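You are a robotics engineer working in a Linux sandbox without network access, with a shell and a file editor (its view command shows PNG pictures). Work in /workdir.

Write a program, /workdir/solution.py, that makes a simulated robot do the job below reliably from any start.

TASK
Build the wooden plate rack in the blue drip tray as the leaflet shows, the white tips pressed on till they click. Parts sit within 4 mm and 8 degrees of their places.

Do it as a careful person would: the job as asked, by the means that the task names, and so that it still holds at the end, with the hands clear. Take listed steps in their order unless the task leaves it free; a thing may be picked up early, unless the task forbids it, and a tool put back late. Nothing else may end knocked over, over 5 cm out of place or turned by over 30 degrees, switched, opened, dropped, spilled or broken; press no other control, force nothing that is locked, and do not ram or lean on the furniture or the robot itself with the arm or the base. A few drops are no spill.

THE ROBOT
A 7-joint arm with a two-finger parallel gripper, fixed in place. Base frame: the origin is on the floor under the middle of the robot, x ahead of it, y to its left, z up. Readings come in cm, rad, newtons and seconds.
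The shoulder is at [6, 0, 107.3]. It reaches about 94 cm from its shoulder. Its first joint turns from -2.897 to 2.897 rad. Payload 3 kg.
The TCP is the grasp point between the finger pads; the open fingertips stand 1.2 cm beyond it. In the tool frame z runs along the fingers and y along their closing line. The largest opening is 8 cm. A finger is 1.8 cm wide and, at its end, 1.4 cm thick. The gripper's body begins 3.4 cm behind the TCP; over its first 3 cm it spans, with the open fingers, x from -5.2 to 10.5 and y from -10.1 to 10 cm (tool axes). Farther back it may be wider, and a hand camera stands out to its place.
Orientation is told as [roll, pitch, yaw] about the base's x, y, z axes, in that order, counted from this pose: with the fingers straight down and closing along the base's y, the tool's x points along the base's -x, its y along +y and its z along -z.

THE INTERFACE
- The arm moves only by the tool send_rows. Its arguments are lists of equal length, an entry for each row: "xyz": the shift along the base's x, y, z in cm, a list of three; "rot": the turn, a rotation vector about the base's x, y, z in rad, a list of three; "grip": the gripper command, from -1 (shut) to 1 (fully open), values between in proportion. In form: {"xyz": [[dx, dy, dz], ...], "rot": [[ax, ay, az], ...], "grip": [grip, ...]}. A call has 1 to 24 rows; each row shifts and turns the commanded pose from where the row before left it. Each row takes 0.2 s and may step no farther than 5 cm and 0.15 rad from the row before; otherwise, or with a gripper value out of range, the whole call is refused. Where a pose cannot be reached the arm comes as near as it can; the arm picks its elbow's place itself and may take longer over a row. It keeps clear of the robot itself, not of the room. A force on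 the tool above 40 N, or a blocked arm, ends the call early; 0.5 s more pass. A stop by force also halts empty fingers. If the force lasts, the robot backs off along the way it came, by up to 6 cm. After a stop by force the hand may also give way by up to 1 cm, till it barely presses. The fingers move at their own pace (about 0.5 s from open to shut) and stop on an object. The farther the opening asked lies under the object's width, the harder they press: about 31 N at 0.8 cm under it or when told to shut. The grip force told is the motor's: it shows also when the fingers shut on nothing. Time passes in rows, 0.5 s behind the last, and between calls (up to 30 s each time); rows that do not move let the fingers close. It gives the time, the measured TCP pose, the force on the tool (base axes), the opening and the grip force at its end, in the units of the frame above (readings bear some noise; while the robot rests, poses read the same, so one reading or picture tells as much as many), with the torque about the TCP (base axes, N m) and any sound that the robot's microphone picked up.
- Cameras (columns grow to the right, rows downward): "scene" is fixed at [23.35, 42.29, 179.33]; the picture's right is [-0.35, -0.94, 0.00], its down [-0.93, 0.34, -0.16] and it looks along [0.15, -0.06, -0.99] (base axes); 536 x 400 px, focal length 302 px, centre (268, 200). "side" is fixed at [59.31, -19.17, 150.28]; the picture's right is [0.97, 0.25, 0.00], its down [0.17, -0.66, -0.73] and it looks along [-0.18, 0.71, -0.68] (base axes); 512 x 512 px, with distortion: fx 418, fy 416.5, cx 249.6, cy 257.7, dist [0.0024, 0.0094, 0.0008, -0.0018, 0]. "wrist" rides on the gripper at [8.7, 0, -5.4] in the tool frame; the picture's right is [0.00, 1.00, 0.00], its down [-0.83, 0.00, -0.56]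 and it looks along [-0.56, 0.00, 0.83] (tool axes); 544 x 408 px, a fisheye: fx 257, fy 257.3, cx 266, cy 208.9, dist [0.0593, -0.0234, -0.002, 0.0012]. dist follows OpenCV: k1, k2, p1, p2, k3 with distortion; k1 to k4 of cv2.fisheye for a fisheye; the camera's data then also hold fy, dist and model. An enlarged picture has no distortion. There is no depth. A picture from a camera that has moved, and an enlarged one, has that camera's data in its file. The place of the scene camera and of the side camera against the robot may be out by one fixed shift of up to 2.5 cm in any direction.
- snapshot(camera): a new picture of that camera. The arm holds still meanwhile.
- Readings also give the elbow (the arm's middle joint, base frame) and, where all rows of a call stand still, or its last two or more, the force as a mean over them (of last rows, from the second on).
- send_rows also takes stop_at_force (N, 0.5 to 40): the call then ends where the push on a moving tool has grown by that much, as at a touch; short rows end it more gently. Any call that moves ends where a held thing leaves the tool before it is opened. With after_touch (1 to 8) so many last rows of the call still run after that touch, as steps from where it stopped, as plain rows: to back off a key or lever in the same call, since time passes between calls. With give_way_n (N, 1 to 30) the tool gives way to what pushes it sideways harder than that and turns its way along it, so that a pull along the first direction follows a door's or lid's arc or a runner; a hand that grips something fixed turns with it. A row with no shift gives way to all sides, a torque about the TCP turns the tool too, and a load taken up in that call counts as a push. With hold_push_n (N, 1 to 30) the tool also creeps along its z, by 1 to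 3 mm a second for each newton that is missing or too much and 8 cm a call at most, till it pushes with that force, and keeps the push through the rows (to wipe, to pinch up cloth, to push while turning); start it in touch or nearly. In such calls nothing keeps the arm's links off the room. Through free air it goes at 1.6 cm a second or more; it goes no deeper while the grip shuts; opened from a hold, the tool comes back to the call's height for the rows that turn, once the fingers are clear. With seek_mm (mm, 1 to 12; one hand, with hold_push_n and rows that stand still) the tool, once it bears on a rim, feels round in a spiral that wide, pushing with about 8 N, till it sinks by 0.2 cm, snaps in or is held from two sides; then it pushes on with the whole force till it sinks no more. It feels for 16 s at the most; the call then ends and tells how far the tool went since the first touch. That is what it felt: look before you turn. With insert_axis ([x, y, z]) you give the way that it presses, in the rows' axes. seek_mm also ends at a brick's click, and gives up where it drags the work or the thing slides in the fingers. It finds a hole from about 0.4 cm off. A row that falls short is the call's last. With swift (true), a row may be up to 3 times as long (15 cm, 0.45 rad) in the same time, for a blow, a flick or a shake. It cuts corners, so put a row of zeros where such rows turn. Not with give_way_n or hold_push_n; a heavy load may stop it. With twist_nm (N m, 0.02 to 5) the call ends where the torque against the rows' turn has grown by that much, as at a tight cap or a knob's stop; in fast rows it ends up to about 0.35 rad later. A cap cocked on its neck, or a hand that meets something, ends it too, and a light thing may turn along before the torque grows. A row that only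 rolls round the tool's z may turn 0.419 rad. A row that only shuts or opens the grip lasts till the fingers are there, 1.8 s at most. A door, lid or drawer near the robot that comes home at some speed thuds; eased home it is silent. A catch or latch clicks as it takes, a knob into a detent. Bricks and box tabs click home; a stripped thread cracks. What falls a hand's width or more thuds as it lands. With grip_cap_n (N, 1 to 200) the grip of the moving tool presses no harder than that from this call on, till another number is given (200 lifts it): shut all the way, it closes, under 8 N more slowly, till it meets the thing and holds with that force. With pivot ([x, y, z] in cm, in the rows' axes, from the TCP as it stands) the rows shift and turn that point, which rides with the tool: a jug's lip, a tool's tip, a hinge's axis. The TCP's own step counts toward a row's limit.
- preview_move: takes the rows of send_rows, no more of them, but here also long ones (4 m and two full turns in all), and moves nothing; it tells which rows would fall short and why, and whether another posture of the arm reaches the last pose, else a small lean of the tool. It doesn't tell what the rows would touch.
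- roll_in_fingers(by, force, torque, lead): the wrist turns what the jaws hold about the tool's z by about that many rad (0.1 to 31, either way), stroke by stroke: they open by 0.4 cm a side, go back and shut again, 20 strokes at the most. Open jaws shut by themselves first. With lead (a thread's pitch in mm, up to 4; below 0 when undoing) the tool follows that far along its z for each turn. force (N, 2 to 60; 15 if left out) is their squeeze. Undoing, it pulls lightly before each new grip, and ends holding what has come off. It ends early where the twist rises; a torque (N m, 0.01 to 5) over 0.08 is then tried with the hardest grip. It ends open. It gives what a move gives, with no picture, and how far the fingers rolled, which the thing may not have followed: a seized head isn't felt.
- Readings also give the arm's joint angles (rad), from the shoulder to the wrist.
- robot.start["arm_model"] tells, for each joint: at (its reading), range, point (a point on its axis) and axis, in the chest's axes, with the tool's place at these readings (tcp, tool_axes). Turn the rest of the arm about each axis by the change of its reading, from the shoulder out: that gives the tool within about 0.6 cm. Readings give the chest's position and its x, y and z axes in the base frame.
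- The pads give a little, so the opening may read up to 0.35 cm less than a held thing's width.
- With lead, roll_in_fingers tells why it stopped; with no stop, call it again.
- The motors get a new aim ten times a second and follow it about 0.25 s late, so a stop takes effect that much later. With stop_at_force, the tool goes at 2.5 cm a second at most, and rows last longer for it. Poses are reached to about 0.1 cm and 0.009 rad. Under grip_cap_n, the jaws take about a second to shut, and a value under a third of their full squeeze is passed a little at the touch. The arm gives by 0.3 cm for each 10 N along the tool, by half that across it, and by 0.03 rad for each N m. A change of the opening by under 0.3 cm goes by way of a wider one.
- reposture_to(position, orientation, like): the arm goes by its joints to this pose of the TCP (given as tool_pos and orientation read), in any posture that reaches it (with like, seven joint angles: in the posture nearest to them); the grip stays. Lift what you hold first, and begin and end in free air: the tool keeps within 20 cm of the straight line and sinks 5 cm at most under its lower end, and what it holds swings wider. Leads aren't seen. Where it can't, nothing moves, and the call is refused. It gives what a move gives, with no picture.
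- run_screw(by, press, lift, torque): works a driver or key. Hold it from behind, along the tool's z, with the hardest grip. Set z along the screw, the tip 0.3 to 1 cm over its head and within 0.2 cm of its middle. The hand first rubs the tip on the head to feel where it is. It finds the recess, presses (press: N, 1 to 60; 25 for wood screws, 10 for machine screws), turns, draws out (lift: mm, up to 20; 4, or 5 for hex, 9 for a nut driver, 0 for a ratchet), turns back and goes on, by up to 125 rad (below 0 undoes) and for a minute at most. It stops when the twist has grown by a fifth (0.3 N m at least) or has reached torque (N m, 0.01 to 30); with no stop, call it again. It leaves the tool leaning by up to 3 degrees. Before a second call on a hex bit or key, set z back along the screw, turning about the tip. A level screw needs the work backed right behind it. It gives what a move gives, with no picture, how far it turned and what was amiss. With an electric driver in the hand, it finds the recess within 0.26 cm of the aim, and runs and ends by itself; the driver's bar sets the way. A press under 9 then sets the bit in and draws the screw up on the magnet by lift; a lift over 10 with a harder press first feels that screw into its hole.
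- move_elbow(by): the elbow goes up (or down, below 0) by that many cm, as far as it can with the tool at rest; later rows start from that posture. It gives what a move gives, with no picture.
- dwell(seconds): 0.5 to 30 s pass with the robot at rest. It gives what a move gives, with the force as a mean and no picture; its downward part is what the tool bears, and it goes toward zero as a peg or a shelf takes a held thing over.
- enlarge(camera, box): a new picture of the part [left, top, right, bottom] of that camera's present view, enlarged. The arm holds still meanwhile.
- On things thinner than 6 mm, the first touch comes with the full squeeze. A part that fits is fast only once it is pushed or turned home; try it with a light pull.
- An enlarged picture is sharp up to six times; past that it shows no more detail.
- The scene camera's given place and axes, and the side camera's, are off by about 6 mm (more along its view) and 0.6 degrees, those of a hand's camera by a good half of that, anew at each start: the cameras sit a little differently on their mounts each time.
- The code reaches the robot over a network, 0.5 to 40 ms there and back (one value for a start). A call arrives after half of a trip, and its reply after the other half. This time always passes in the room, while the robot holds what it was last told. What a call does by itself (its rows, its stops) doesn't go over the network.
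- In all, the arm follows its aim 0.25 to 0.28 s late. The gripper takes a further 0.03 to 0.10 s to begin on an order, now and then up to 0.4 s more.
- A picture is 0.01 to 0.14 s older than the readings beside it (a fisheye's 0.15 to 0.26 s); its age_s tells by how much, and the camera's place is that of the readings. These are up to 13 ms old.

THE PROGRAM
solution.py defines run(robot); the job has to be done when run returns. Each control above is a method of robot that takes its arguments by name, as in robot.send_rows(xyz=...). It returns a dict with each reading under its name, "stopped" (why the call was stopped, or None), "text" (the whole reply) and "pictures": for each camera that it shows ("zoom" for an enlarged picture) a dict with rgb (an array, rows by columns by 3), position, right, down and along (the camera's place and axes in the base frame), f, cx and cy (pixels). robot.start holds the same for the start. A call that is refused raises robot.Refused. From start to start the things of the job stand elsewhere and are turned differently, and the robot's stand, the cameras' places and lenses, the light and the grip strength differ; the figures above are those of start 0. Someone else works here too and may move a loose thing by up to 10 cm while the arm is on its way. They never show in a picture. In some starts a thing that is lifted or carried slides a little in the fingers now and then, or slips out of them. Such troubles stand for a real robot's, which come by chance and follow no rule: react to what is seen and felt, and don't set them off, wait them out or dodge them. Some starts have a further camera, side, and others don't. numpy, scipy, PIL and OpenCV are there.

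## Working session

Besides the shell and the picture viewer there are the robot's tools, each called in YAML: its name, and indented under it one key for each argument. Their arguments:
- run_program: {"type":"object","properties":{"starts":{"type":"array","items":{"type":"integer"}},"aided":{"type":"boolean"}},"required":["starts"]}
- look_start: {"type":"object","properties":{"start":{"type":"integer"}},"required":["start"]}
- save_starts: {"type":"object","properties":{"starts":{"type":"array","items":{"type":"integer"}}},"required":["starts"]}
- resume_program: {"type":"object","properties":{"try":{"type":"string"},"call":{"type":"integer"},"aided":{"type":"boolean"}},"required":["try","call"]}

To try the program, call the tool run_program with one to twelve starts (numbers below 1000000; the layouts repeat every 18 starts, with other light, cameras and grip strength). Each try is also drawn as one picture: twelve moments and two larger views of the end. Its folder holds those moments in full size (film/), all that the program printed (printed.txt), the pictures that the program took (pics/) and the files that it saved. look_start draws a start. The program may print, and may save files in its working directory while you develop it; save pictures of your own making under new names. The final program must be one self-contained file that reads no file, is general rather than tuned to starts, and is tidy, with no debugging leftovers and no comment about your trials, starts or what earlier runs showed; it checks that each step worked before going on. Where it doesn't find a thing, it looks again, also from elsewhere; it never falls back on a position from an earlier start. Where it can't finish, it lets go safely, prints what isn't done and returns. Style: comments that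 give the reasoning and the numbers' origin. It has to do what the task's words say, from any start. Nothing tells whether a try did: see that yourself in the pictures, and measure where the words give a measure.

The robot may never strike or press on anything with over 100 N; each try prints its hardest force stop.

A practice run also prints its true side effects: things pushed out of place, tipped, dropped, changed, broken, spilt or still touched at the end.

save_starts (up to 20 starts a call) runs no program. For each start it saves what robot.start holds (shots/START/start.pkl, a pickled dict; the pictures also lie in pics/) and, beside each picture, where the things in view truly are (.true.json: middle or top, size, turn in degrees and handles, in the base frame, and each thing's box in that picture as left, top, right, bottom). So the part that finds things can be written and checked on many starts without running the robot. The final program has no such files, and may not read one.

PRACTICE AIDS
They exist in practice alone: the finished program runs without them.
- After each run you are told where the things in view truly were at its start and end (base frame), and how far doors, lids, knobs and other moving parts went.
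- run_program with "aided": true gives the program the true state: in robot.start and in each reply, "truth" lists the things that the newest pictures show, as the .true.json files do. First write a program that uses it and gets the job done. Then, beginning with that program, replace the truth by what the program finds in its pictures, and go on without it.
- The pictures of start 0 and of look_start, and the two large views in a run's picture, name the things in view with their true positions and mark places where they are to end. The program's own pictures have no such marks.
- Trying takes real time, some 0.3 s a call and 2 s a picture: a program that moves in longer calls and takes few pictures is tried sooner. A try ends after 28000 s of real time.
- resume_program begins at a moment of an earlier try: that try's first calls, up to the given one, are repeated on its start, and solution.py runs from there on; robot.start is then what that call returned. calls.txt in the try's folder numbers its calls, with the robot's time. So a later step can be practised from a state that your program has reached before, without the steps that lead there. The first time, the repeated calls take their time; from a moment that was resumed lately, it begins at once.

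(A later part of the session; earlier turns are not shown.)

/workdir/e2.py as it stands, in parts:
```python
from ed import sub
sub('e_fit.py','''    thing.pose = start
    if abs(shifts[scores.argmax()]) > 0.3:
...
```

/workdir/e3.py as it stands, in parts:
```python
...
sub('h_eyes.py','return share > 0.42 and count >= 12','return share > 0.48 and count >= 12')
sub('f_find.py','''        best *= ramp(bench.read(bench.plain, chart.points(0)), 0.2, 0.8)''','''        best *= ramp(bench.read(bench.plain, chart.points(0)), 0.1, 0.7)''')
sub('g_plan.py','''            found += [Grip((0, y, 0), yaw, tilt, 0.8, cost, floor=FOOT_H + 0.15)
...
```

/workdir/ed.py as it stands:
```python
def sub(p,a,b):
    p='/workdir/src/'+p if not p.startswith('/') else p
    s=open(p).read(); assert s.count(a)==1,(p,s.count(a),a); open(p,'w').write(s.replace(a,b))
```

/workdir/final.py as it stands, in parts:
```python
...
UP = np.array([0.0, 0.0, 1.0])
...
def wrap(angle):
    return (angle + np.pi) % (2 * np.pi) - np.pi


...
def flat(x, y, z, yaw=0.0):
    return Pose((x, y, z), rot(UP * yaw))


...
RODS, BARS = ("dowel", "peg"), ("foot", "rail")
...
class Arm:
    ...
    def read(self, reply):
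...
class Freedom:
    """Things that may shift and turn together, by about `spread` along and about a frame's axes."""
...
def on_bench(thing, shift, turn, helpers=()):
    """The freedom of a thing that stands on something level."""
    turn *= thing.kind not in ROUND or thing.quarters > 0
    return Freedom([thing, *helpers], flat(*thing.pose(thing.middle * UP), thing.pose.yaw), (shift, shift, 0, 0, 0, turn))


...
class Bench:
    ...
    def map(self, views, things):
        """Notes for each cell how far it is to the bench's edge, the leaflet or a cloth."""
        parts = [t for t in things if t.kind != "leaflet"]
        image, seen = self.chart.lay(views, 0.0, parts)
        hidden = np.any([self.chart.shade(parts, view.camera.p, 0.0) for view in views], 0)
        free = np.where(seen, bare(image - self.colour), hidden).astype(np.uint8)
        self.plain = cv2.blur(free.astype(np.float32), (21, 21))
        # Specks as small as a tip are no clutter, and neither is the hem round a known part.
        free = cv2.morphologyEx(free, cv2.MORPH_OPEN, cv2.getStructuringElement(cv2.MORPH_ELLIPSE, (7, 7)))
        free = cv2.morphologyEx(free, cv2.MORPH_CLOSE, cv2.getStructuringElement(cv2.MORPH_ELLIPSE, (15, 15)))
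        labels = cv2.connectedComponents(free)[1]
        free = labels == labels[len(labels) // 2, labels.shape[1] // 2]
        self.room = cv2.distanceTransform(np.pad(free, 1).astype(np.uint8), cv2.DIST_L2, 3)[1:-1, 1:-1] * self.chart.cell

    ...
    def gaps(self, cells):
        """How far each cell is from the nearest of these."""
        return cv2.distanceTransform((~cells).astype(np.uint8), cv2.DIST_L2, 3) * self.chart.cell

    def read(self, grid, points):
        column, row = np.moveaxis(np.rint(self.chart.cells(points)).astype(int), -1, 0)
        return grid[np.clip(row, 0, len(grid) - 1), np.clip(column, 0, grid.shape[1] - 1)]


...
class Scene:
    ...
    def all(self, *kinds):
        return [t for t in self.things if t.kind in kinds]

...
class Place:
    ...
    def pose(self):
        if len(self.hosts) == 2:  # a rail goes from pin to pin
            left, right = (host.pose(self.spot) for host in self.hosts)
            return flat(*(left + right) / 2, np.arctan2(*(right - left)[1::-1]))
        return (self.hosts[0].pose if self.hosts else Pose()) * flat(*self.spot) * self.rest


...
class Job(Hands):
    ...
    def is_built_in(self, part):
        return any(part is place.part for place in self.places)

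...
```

```bash
cd /workdir && cat src/j_job.py; cat dbg.py; cat strip.py
```

```text
# ---------------------------------------------------------------------------------------------
# The job

TRIES = 6


def lay_out(tray):
    """The places of all parts, in the leaflet's order."""
    sides = ("left", "right")
    feet = [Place(f"{side} foot", "foot", [tray], (x, 0, TRAY_FLOOR), TRAY_WALL - TRAY_FLOOR)
            for side, x in zip(sides, (-FOOT_X, FOOT_X))]
    rails = [Place(f"{row} rail", "rail", feet, (0, y, FOOT_H), PIN_H)
             for row, y in (("front", FRONT_PIN_Y), ("back", BACK_PIN_Y))]
    dowels = [Place(f"dowel {k + 1} of the {rail.name}", "dowel", [rail], hole, RAIL_HOLE)
              for rail in rails[::-1] for k, hole in enumerate(HOLES["rail"])]
    pegs = [Place(f"{side} peg", "peg", [foot], HOLES["foot"][0], FOOT_HOLE) for side, foot in zip(sides, feet)]
    tips = [Place(f"{side} tip", "tip", [peg], SHOULDER, SPIGOT_H) for side, peg in zip(sides, pegs)]
    cup = Place("cup", "cup", [tray], (0, RING_Y, TRAY_FLOOR), RING_TOP - TRAY_FLOOR)
    return feet + rails + dowels + pegs + tips + [cup]


class Job(Hands):
    def __init__(self, robot):
        super().__init__(robot)
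        self.places = []
        self.drawn = np.zeros(3)  # how far the hand has slid the tray from where it stood

    # ----- making room

    def spots(self, part, taken):
        """Places at which a part can be set aside, the handiest first. Cells in `taken` stay free."""
        scene, bench = self.scene, self.scene.bench
        if part.kind in RODS:
            for stand, hole in scene.free_holes("stand"):
                if not bench.read(taken, stand.pose(hole)):
                    yield Place(part.kind, part.kind, [stand], hole, STAND_H - STAND_FLOOR)
            if not part.quarters:
                return
        taken = taken | bench.covered([t for t in scene.things if t is not part and t.kind != "leaflet"])
        gaps = bench.gaps(taken)
        half = np.abs(rolled(part.kind, part.quarters).R @ part.solids[0][1])
        radius = half[:2].min()
        spine = np.linspace(-1, 1, 13)[:, None] * (*(half[:2] - 0.6 * radius) * (half[:2] > radius), 0)
        radius += 1.0 * bool(part.quarters)  # for a foot's pins, and to roll in
        grid = bench.chart.points(0)[::4, ::4].reshape(-1, 3)
        distance = np.linalg.norm(grid - part.pose.p, axis=1)
        room, reach = (7.0, 64) if part.kind in RODS else (2.6, 72)  # a lying rod needs a low, tilted hand
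        stretch = np.maximum(np.linalg.norm((grid - self.arm.shoulder)[:, :2], axis=1) - reach, 0)
        yaws = np.radians([0] if part.kind in ROUND else np.arange(0, 180 if part.kind == "rail" else 360, 7.5))
        yaws, costs = yaws + scene.tray.pose.yaw, []
        for yaw in yaws:
            points = grid[:, None] + spine @ rot(UP * yaw).T
            edge, gap = (bench.read(m, points).min(1) - radius for m in (bench.room, gaps))
            cost = 0.1 * distance + 0.4 * stretch + np.maximum(room - gap, 0) + np.maximum(2.0 - edge, 0)
            costs.append(np.where((edge > 0.8) & (gap > 0.8), cost, np.inf))
        costs = np.array(costs)
        for _ in range(60):
            turn, cell = np.unravel_index(costs.argmin(), costs.shape)
            if not np.isfinite(costs[turn, cell]):
                return
            yield Place(part.kind, part.kind, [], (*grid[cell], yaws[turn]), quarters=part.quarters)
            costs[np.ix_(np.abs(wrap(yaws - yaws[turn])) < 0.35, np.linalg.norm(grid - grid[cell], axis=1) < 5)] = np.inf

    def onward(self, part, pose, goal):
        """The cost of going on from a spot: to the goal, or first to standing the part up."""
        if not quarters_of(part.kind, pose):
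            return self.plan(part, pose, goal or pose)[0]
        if part.kind in BARS:
            return self.plan_roll(part, pose)[0]
        # A rod is stood up by taking it with the hand tilted one way and tilting that the other way.
        site = self.site(part, pose)
        steep = [grip for grip in grips(part.kind, 1) if is_fair(grip.pose) and grip.pose.p[2] > 0.7 * DOWEL_H]
        return 15 + min(grip.cost + site.best(grip, pose)[0] for grip in steep)

    def find_spot(self, part, goal, taken):
        """A spot that the part can be brought to, and from there on to the goal."""
        found = []
        for spot in self.spots(part, self.scene.bench.covered([]) if taken is None else taken):
            pose = spot.pose()
            if part is self.arm.held:
                cost = self.site(part, pose, reserve=0.1).best(self.present_grip(), pose)[0]
            else:
                cost = self.plan(part, part.pose, pose)[0]
            if np.isfinite(cost):
                cost += self.onward(part, pose, goal)
            if np.isfinite(cost):
                found.append((cost + 0.5 * len(found), spot))
                if len(found) == 4:
                    break
        if not found:
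            raise Cramped(f"there is no room to set the {part.kind} aside")
        note("spot", part.kind, [f[0] for f in found])
        return min(found, key=lambda f: f[0])[1]

    def set_aside(self, part, goal=None, taken=None):
        spot = self.find_spot(part, goal, taken)
        if part is not self.arm.held:
            self.pick(part, spot.pose)
        self.put(spot)

    def free_up(self, part):
        """Sets aside the neighbour that keeps the hand from the part, or else drags the part clear."""
        scene = self.scene
        movable = [t for t in scene.all("foot", "rail", "dowel", "peg", "tip", "cup") if t is not part and not self.is_built_in(t)]
        for other in sorted(movable, key=lambda t: np.linalg.norm(t.pose.p - part.pose.p))[:4]:
            site = self.site(part, part.pose, [t for t in scene.things if t is not other])
            if choose_grip(part.kind, [(site, part.pose)])[1] and self.plan(other, other.pose)[1]:
                return self.set_aside(other, taken=scene.bench.gaps(scene.bench.covered([part])) < 7)
        hands = self.plan_drag(part)
        if not hands:
            self.look_for(part)  # the next try is to start from a fresh look
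            raise Cramped(f"there is no way to take the {part.kind}")
        self.stroke(part, hands)

    def plan_drag(self, part):
        """The poses of the hand that drag a low part, under the fingertips, to where it can be taken; or None."""
        if not (part.quarters or part.kind == "rail"):
            return None
        bench, solid, start = self.scene.bench, part.solids[0], part.pose
        site, best, axis = self.site(part, start), (np.inf, None), start.R[:, solid[1].argmax()]
        beside = site.points[site.points[:, 2] > part.corners()[:, 2].min() + 0.15]
        gap = min(distance_to(start.local(beside), solid), 0.3) - 0.05
        top, bearing = part.centre + UP * (np.abs(start.R[2]) @ solid[1]), np.arctan2(axis[1], axis[0])
        # The fingertips lie across the part and so keep it from rolling.
        presses = [Grip(top, bearing + turn, tilt, 0.0, floor=top[2]) for turn in (0, np.pi) for tilt in TILTS[:9]]
        for far, turn in itertools.product((2.0, 3.5, 5.0, 8.0), np.arange(8) * np.pi / 4):
            way = np.outer(np.linspace(0, far, 9), rot(UP * (bearing + turn))[:, 0])
            if (far > best[0] or min(distance_to(start.shifted(by).local(beside), solid) for by in way) < gap
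                    or bench.read(bench.room, part.points() + way[-1]).min() < 0.8):
                continue
            costs = [press.cost + max(site.judge(press.pose.shifted(by), SHUT, start.shifted(by))[0] for by in way[::4])
                     for press in presses]
            hand = presses[np.argmin(costs)].pose
            cost = far + min(costs) + self.plan(part, start.shifted(way[-1]))[0]
            if cost < best[0]:
                best = cost, [hand, hand.shifted(way[-1])]
        note("drag", part.kind, best[0], best[1] and (best[1][1].p - best[1][0].p, hand_angles(best[1][0])))
        return best[1]

    def plan_roll(self, part, pose):
        """The cheapest (cost, poses of the hand) to tip a bar that lies at this pose a quarter turn toward upright.

        The tilted fingertips press on its leading top edge and follow that edge's arc. Part way
        round, the bar's lower edge skids back, and it lies on its next face about 1.3 cm further on.
        """
        bench, (middle, half, _) = self.scene.bench, part.solids[0]
        axis, best, lean = pose.R[:, half.argmax()], (np.inf, None), 0.25
        height = 2 * np.abs(pose.R[2]) @ half
        if abs(axis[2]) > 0.04 or abs(pose(middle)[2] - height / 2 - bench.top) > 0.25:
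            return best
        gaps = bench.gaps(bench.covered([t for t in self.scene.things if t is not part and t.kind != "leaflet"]))
        site, body = self.site(part, pose), pose(surface(part.kind)[surface(part.kind)[:, 2] <= 2 * half[2]])
        for way in (unit(np.cross(axis, UP)), unit(np.cross(UP, axis))):
            landing = body + 1.6 * way
            if way @ pose.R[:, 2] > 0.5 or bench.read(gaps, landing).min() == 0 or bench.read(bench.room, landing).min() < 0.6:
                continue
            for by, side in itertools.product((-2.6, 3.6) if part.kind == "foot" else (0, -4, 4), (1, -1)):
                pivot = pose(middle) + by * axis + way * (np.abs(way @ pose.R) @ half) - UP * height / 2
                R = hand_pose(pivot, np.arctan2(*(side * way)[1::-1]), side * lean).R
                onward = np.cross(UP, way)  # the bar turns about this
                # At first the edge touches the tips' flat 0.35 from its rear; then that rear touches the bar's top.
                hands = [Pose(pivot + rot(onward * a) @ UP * height - rot(onward * max(a, lean)) @ way * 0.35
                              + rot(onward * lean) @ (0.9 * way + 1.2 * UP), R) for a in np.linspace(0, 1.05, 22)]
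                cost = 0.2 * abs(by) + max(site.judge(hand, SHUT, pose)[0] for hand in hands[::10])
                if cost < best[0]:
                    best = cost, hands
        return best

    def sweep(self, shift):
        """The cells that the tray passes over on a shift, and the loose things that are in its way."""
        tray, bench = self.scene.tray, self.scene.bench
        swept = bench.covered([Thing("tray", tray.pose.shifted(k * shift)) for k in np.linspace(0, 1, 6)])
        gaps, before = bench.gaps(swept), bench.gaps(bench.covered([tray]))

        def in_way(thing):
            now, then = (bench.read(grid, thing.points()) for grid in (before, gaps))
            # A finger has to fit between the tray and a loose rail. What gets no nearer is not in the way.
            wanted = min(2.0 if thing.kind == "rail" else 0.6, now.min() - 0.3)
            return then.min() < wanted or (now[then == 0] > 0.4).any()

        return swept, [t for t in self.scene.all(*LOOSE) if t.home is None and in_way(t)]

    def plan_shift(self, needs):
        """The shift of the tray that makes the needs, each (kind, pose), easiest to reach; or None."""
        scene, tray = self.scene, self.scene.tray
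        fixed = [t for t in scene.things if t.kind in ("tray", "leaflet", "stand") or t.home]
        start, best = tray.pose, (np.inf, None)
        for y, x in itertools.product(-np.arange(12.0), (0, -2, 2, -4, 4)):
            shift = start.R @ (x, y, 0)
            # Sliding is a step that can fail, so it has to save about 0.3 rad of tilt at each need.
            # Drawn sideways by its ring, the tray tends to swing round behind it.
            cost = (3 + 0.3 * abs(y) + 0.8 * abs(x)) * bool(x or y)
            if cost >= best[0]:
                continue
            swept, in_way = self.sweep(shift)
            if shift.any() and ((scene.bench.room[swept] == 0).mean() > 0.01 or any(t.kind == "stand" for t in in_way)):
                continue
            cost += 4 * len(in_way)
            tray.move_to(start.shifted(shift))
            for kind, pose in needs:
                pose = pose.shifted(shift)
                cost += choose_grip(kind, [(self.site(Thing(kind, pose), pose, fixed), pose)])[0]
            tray.move_to(start)
            if cost < best[0]:
                best = cost, shift
        note("shift", best)
        return best[1]

    def slide_tray(self, shift):
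        """Clears the way and slides the tray over the bench, with the fingertips inside its ring.

        Squeezed from outside, the round ring could shoot out of the fingers.
        """
        arm, scene, tray = self.arm, self.scene, self.scene.tray
        swept, in_way = self.sweep(shift)
        for thing in in_way:
            self.set_aside(thing, taken=scene.bench.gaps(swept) < 1.3)
        before = tray.pose
        _, start = self.approach(scene.ring, lambda: scene.ring.pose.shifted(shift))
        if np.linalg.norm(tray.pose.p - before.p) > 1.0:
            raise Trouble("the tray is no longer where it was")
        play = 0.6 * unit(shift)  # of the fingers in the ring
        # The pull bends the hand up or down by some 0.3 cm, so its height is set anew at each 1.2 cm.
        for share in np.linspace(0, 1, int(np.linalg.norm(shift) / 1.2) + 3)[1:]:
            went = arm.move(start.shifted(share * (shift + play)), step=0.3, stop_at_force=20)
            note("  slide", arm.pose.p - start.p, arm.reply["contact_force"])
            # The laden tray slides with under 10 N, so 20 N means that it has met something.
            if not went or np.linalg.norm(arm.reply["contact_force"]) > 20:
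                break
        note("slid", arm.pose.p - start.p, shift, arm.reply["contact_force"])
        arm.move(arm.pose.shifted(-play), rest=1)
        slid = (arm.pose.p - start.p) * (1, 1, 0)
        self.drawn += slid
        tray.move_to(tray.pose.shifted(slid))
        self.travel(arm.pose)
        view = scene.snapshot()
        # The ring is about where the hand left it, but the tray may have turned about it.
        old = tray.pose  #!
        locate(Freedom([tray, *tray.riders], scene.ring.pose, (0.4, 0.4, 0, 0, 0, 0.06)), [view], scene.things)
        if not matches(tray, *scene.measure(tray, [view])):
            self.look_for(tray)
        scene.refresh(view)
        note("tray after", old.local(tray.pose.p), tray.pose.yaw - old.yaw)
        if np.linalg.norm(slid - shift) > 1.0:
            raise Trouble("the tray did not slide all the way")

    def make_room(self, place):
        """Draws the tray nearer if the place, or a dowel's in a rail, is hard to reach."""
        pose = place.pose()
        needs = [(place.kind, pose)]
        if place.kind == "rail":
            needs += [("dowel", pose * flat(*hole)) for hole in HOLES["rail"][::4]]
        shift = self.plan_shift(needs)
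        if shift is not None and shift.any():
            self.slide_tray(shift)

    def return_tray(self):
        """Pushes the tray back to 2.5 cm from where it stood; the front holes stay in easy reach there."""
        if np.linalg.norm(self.drawn) > 3.8:
            self.slide_tray(2.5 * unit(self.drawn) - self.drawn)

    # ----- one part

    def is_built_in(self, part):
        return any(part is place.part for place in self.places)

    def choose(self, place):
        """The free part that is easiest to bring to the place, and whether one grip will do."""
        free = [t for t in self.scene.all(place.kind) if not self.is_built_in(t)]
        if not free:
            raise Trouble(f"no {place.kind} is left in sight")
        # What has fallen goes first if it can be taken, since it may lie in the way.
        free = [t for t in free if t.quarters and self.plan(t, t.pose)[1]] or free
        goal, tray = place.pose(), self.scene.tray.pose.p
        # Of two rails, the one next to the tray goes first: that frees the way for the tray.
        costs = [self.plan(t, t.pose, goal)[0] + (1.0 if t.kind == "rail" else 0.05) * np.linalg.norm(
            np.cross(t.pose.p - tray, t.pose.R[:, 0]) if t.kind == "rail" else t.pose.p - goal.p) for t in free]
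        if np.isfinite(min(costs)):
            return free[np.argmin(costs)], True
        return min(free, key=lambda t: self.plan(t, t.pose)[0]), False

    def prepare(self, part, place):
        """One step toward a state in which a single grip takes the part to the place."""
        hands = part.kind in BARS and part.quarters and self.plan_roll(part, part.pose)[1]
        if hands:
            self.stroke(part, hands)
        elif self.plan(part, part.pose)[1]:
            self.set_aside(part, place.pose())
        else:
            self.free_up(part)

    def bring(self, place):
        arm = self.arm
        if arm.held:  # after a failed try, a fresh grip gives a known seat
            self.set_aside(arm.held, place.pose())
            if place.kind == "tip":  # and the try may have left the peg leaning
                self.is_in_place(place.hosts[0], [])
        for part in [t for t in self.scene.lost if t.kind == place.kind]:
            self.recover(part)
        goal = place.pose()
        if place.name == "back rail" or not np.isfinite(self.plan(Thing(place.kind, goal), goal)[0]):
            self.make_room(place)
        for _ in range(8):
            part, at_once = self.choose(place)
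            if at_once:
                break
            self.prepare(part, place)
        self.pick(part, place.pose)
        self.put(place)
        if not self.is_in_place(part, [self.scene.snapshot()]):
            raise Lost(part, f"does not show as the {place.name}")
        place.part = part

    def shows_in_place(self, part, views):
        put = part.pose
        if part.kind == "foot" and not part.riders:
            scan_along(part, views, self.scene.things)
        share, count = self.scene.measure_well(part, views)
        note("after", part.kind, share, count, put.local(part.pose.p), rotvec(put.R.T @ part.pose.R)[2])
        # A picture may err by 0.3 cm, and a bar has as much play at its ends.
        there = matches(part, share, count) and part.gone_from(put) < (0.7 if part.kind in BARS else 0.45)
        if part.kind in ROUND or not there:  # a hole tells a place better than a picture does
            part.move_to(put)
        return there

    def is_in_place(self, part, views):
        """True if the part shows where it was put: in these views, or else in close-ups from three sides."""
        if self.shows_in_place(part, views):
            return True
        rod = part.home if part.kind == "tip" else part
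        for _ in range(3):
            views = self.look_round(part.pose.p, rod)
            self.scene.measure(self.scene.tray, views, 0.3)
            if not (rod.kind in RODS and self.straighten(rod, views)):
                return self.shows_in_place(part, views)
        return False

    def attempt(self, step, *arguments):
        """Does a step; after trouble it goes clear and tries again."""
        self.reserve = 0.25
        for tried in range(TRIES):
            try:
                if tried and self.scene.bench:
                    self.travel(self.arm.pose)
                return step(*arguments)
            except (Trouble, self.robot.Refused) as trouble:
                print(f"Trouble: {trouble}.")
                note("TROUBLE", trouble)
                if isinstance(trouble, Lost):
                    self.scene.lose(trouble.part)
                elif isinstance(trouble, Cramped):
                    self.reserve *= 0.4
        raise GivenUp

    # ----- the leaflet's steps

    def build(self):
        self.attempt(self.scene.survey)
        self.places = lay_out(self.scene.tray)
        for place in self.places:
            note("=====", place.name, self.arm.reply["clock"])
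            self.attempt(self.bring, place)
            if place.name.startswith("dowel 5"):
                with contextlib.suppress(GivenUp):  # the rack can be built wherever the tray stands
                    self.attempt(self.return_tray)

    def let_go(self):
        """Puts down what the hand still holds: at a free spot if it can, else on what is under it."""
        arm = self.arm
        with contextlib.suppress(GivenUp):
            self.attempt(lambda: arm.held and self.set_aside(arm.held))
        if arm.held:
            self.lower(arm.pose.raised(self.scene.bench.top + self.hang(arm.pose) - arm.pose.p[2]))
            arm.hold(None)
            arm.grip(arm.width + 1)

    def inspect(self):
        """Looks at the rack from three sides. Returns the names of the parts that are not in it."""
        views = self.look_round(self.scene.tray.pose.p)
        self.scene.measure(self.scene.tray, views)
        return [place.name for place in self.places if not (place.part and self.is_in_place(place.part, views))]

    def work(self):
        """Builds as much as it can and ends with the hand empty and high. Returns what is not done."""
        with contextlib.suppress(GivenUp):
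            self.build()
        if not self.places:
            return ["the whole rack"]
        for step in (self.let_go, self.return_tray):
            with contextlib.suppress(GivenUp):
                self.attempt(step)
        missing = ["the tray's return"] * int(np.linalg.norm(self.drawn) > 5)
        try:
            return self.attempt(self.inspect) + missing
        except GivenUp:
            return [place.name for place in self.places if not place.part] + missing + ["the last check"]


def run(robot):
    missing = Job(robot).work()
    print("Not done: " + ", ".join(missing) + "." if missing else "The rack is built.")

import time, pickle, traceback, os
np.set_printoptions(precision=2,suppress=True,linewidth=250)
def _f(x):
    if isinstance(x,(float,np.floating)): return f'{x:.2f}'
    if isinstance(x,np.ndarray): return '['+' '.join(f'{v:.3f}' if abs(v)<.1 else f'{v:.2f}' for v in x.ravel())+']'
    if isinstance(x,(list,tuple)): return '('+' '.join(_f(v) for v in x)+')'
    return str(x)
LOG=open('notes.txt','w')
def note(*a): LOG.write(f'{Spy.n:3d} '+' '.join(_f(x) for x in a)+'\n'); LOG.flush()
class Spy:
    n=0; views=[]; job=None; recs=[]; truth={}
    def __init__(s,r): s.r=r; s.start=r.start; s.Refused=r.Refused
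    def flush(s):
        for n,v in Spy.views:
            sc=Spy.job.scene; im=np.ascontiguousarray(v.picture['rgb'][:,:,::-1]).copy()
            for t in sc.things:
                P,_=visible_edges(t,v,sc.things)
                for u,w in v.project(t.pose(P)): cv2.circle(im,(int(round(u*16)),int(round(w*16))),8,(0,0,255),-1,cv2.LINE_AA,4)
            cv2.imwrite(f'o{n:04d}.jpg',im)
            Spy.recs.append((n,v.picture,v.tool.p,v.opening,(sc.mount.told.p,sc.mount.told.R,sc.mount.true.p,sc.mount.true.R),[(t.kind,t.pose.p,t.pose.R,sc.things.index(t.home) if t.home in sc.things else -1) for t in sc.things],sc.things.index(sc.arm.held) if sc.arm.held in sc.things else -1))
        Spy.views=[]
    def __getattr__(s,k):
        f=getattr(s.r,k)
        def g(**kw):
            if k not in('snapshot','enlarge'): s.flush()
            Spy.n+=1; r=f(**kw)
            if r.get('stopped') and 'as much as was asked' not in r['stopped']: note('   stopped:',r['stopped'],r['width'],r['tool_pos'])
            if r.get('truth') is not None and k in('snapshot','enlarge'): Spy.truth[Spy.n]=r['truth']
            extra=set(r)-{'stopped','text','clock','tool_pos','orientation','contact_force','torque','width','grasp_force','joint angles','elbow','pictures','chest position','chest axes','mean force','truth'}
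            extra={x for x in extra if not x.startswith(('joints allow','stopped in row'))} if k not in('snapshot','enlarge') else 0
            if extra: note('   extra',{k:r[k] for k in extra})
            return r
        return g
_vi=View.__init__
def _init(s,*a,**k):
    _vi(s,*a,**k)
    if s.mount and Spy.n: Spy.views.append((Spy.n,s))
View.__init__=_init
def run(robot):
    t0=time.time(); spy=Spy(robot); job=Spy.job=Job(spy)
    try: print('missing',job.work())
    except Exception: traceback.print_exc(limit=-3,file=LOG); print(traceback.format_exc(limit=-1))
    spy.flush(); pickle.dump(Spy.truth,open('truth.pkl','wb')); pickle.dump(Spy.recs,open('recs.pkl','wb')); LOG.flush()
    print('done',sum(p.part is not None for p in job.places),'real',round(time.time()-t0),'cpu',round(time.process_time()))
import ast,glob
src=''.join(open(f).read() for f in sorted(glob.glob('/workdir/src/*.py')))
L=src.split('\n'); kill=set()
for n in ast.walk(ast.parse(src)):
    if isinstance(n,ast.Expr) and isinstance(n.value,ast.Call) and getattr(n.value.func,'id','')=='note': kill|=set(range(n.lineno-1,n.end_lineno))
out='\n'.join(l for i,l in enumerate(L) if i not in kill and not l.endswith('#!')).rstrip('\n')+'\n'
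ast.parse(out); open('/workdir/final.py','w').write(out)
print(len(out.split('\n')),'lines; long:',[(i+1,len(l)) for i,l in enumerate(out.split('\n')) if len(l)>120])
```

```bash
cd /workdir && cp -r src old/src6 && cat > e_.py <<'EOF'
from ed import sub
sub('e_fit.py','''    return Freedom([thing, *helpers], flat(*thing.pose(thing.middle * UP), thing.pose.yaw), (shift, shift, 0, 0, 0, turn))''',
'''    frame = flat(*thing.pose(thing.middle * UP), thing.pose.yaw)
    return Freedom([thing, *helpers], frame, (shift, shift, 0, 0, 0, turn))''')
sub('f_find.py','''        self.room = cv2.distanceTransform(np.pad(free, 1).astype(np.uint8), cv2.DIST_L2, 3)[1:-1, 1:-1] * self.chart.cell''',
'''        self.room = self.gaps(~np.pad(free, 1))[1:-1, 1:-1]''')
sub('j_job.py','''            costs[np.ix_(np.abs(wrap(yaws - yaws[turn])) < 0.35, np.linalg.norm(grid - grid[cell], axis=1) < 5)] = np.inf''',
'''            similar = np.abs(wrap(yaws - yaws[turn])) < 0.35, np.linalg.norm(grid - grid[cell], axis=1) < 5
            costs[np.ix_(*similar)] = np.inf''')
sub('j_job.py','''        movable = [t for t in scene.all("foot", "rail", "dowel", "peg", "tip", "cup") if t is not part and not self.is_built_in(t)]''',
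'''        movable = [t for t in scene.all(*BARS, *RODS, "tip", "cup") if t is not part and not self.is_built_in(t)]''')
sub('j_job.py','''            if way @ pose.R[:, 2] > 0.5 or bench.read(gaps, landing).min() == 0 or bench.read(bench.room, landing).min() < 0.6:
                continue''',
'''            is_free = bench.read(gaps, landing).min() > 0 and bench.read(bench.room, landing).min() >= 0.6
            if way @ pose.R[:, 2] > 0.5 or not is_free:
                continue''')
EOF
python3 e_.py && python3 strip.py && python3 names.py final.py; cat src/*.py dbg.py > solution.py; python3 -c "import ast;ast.parse(open('solution.py').read())"; (OMP_NUM_THREADS=1 nohup python3 mc.py 0 180 1 > mc2.txt 2>&1 &) ; ls runs | tail -3
```

```text
2302 lines; long: []
undefined set()
unused set() set()
025_start81
025_start82
025_start83
```

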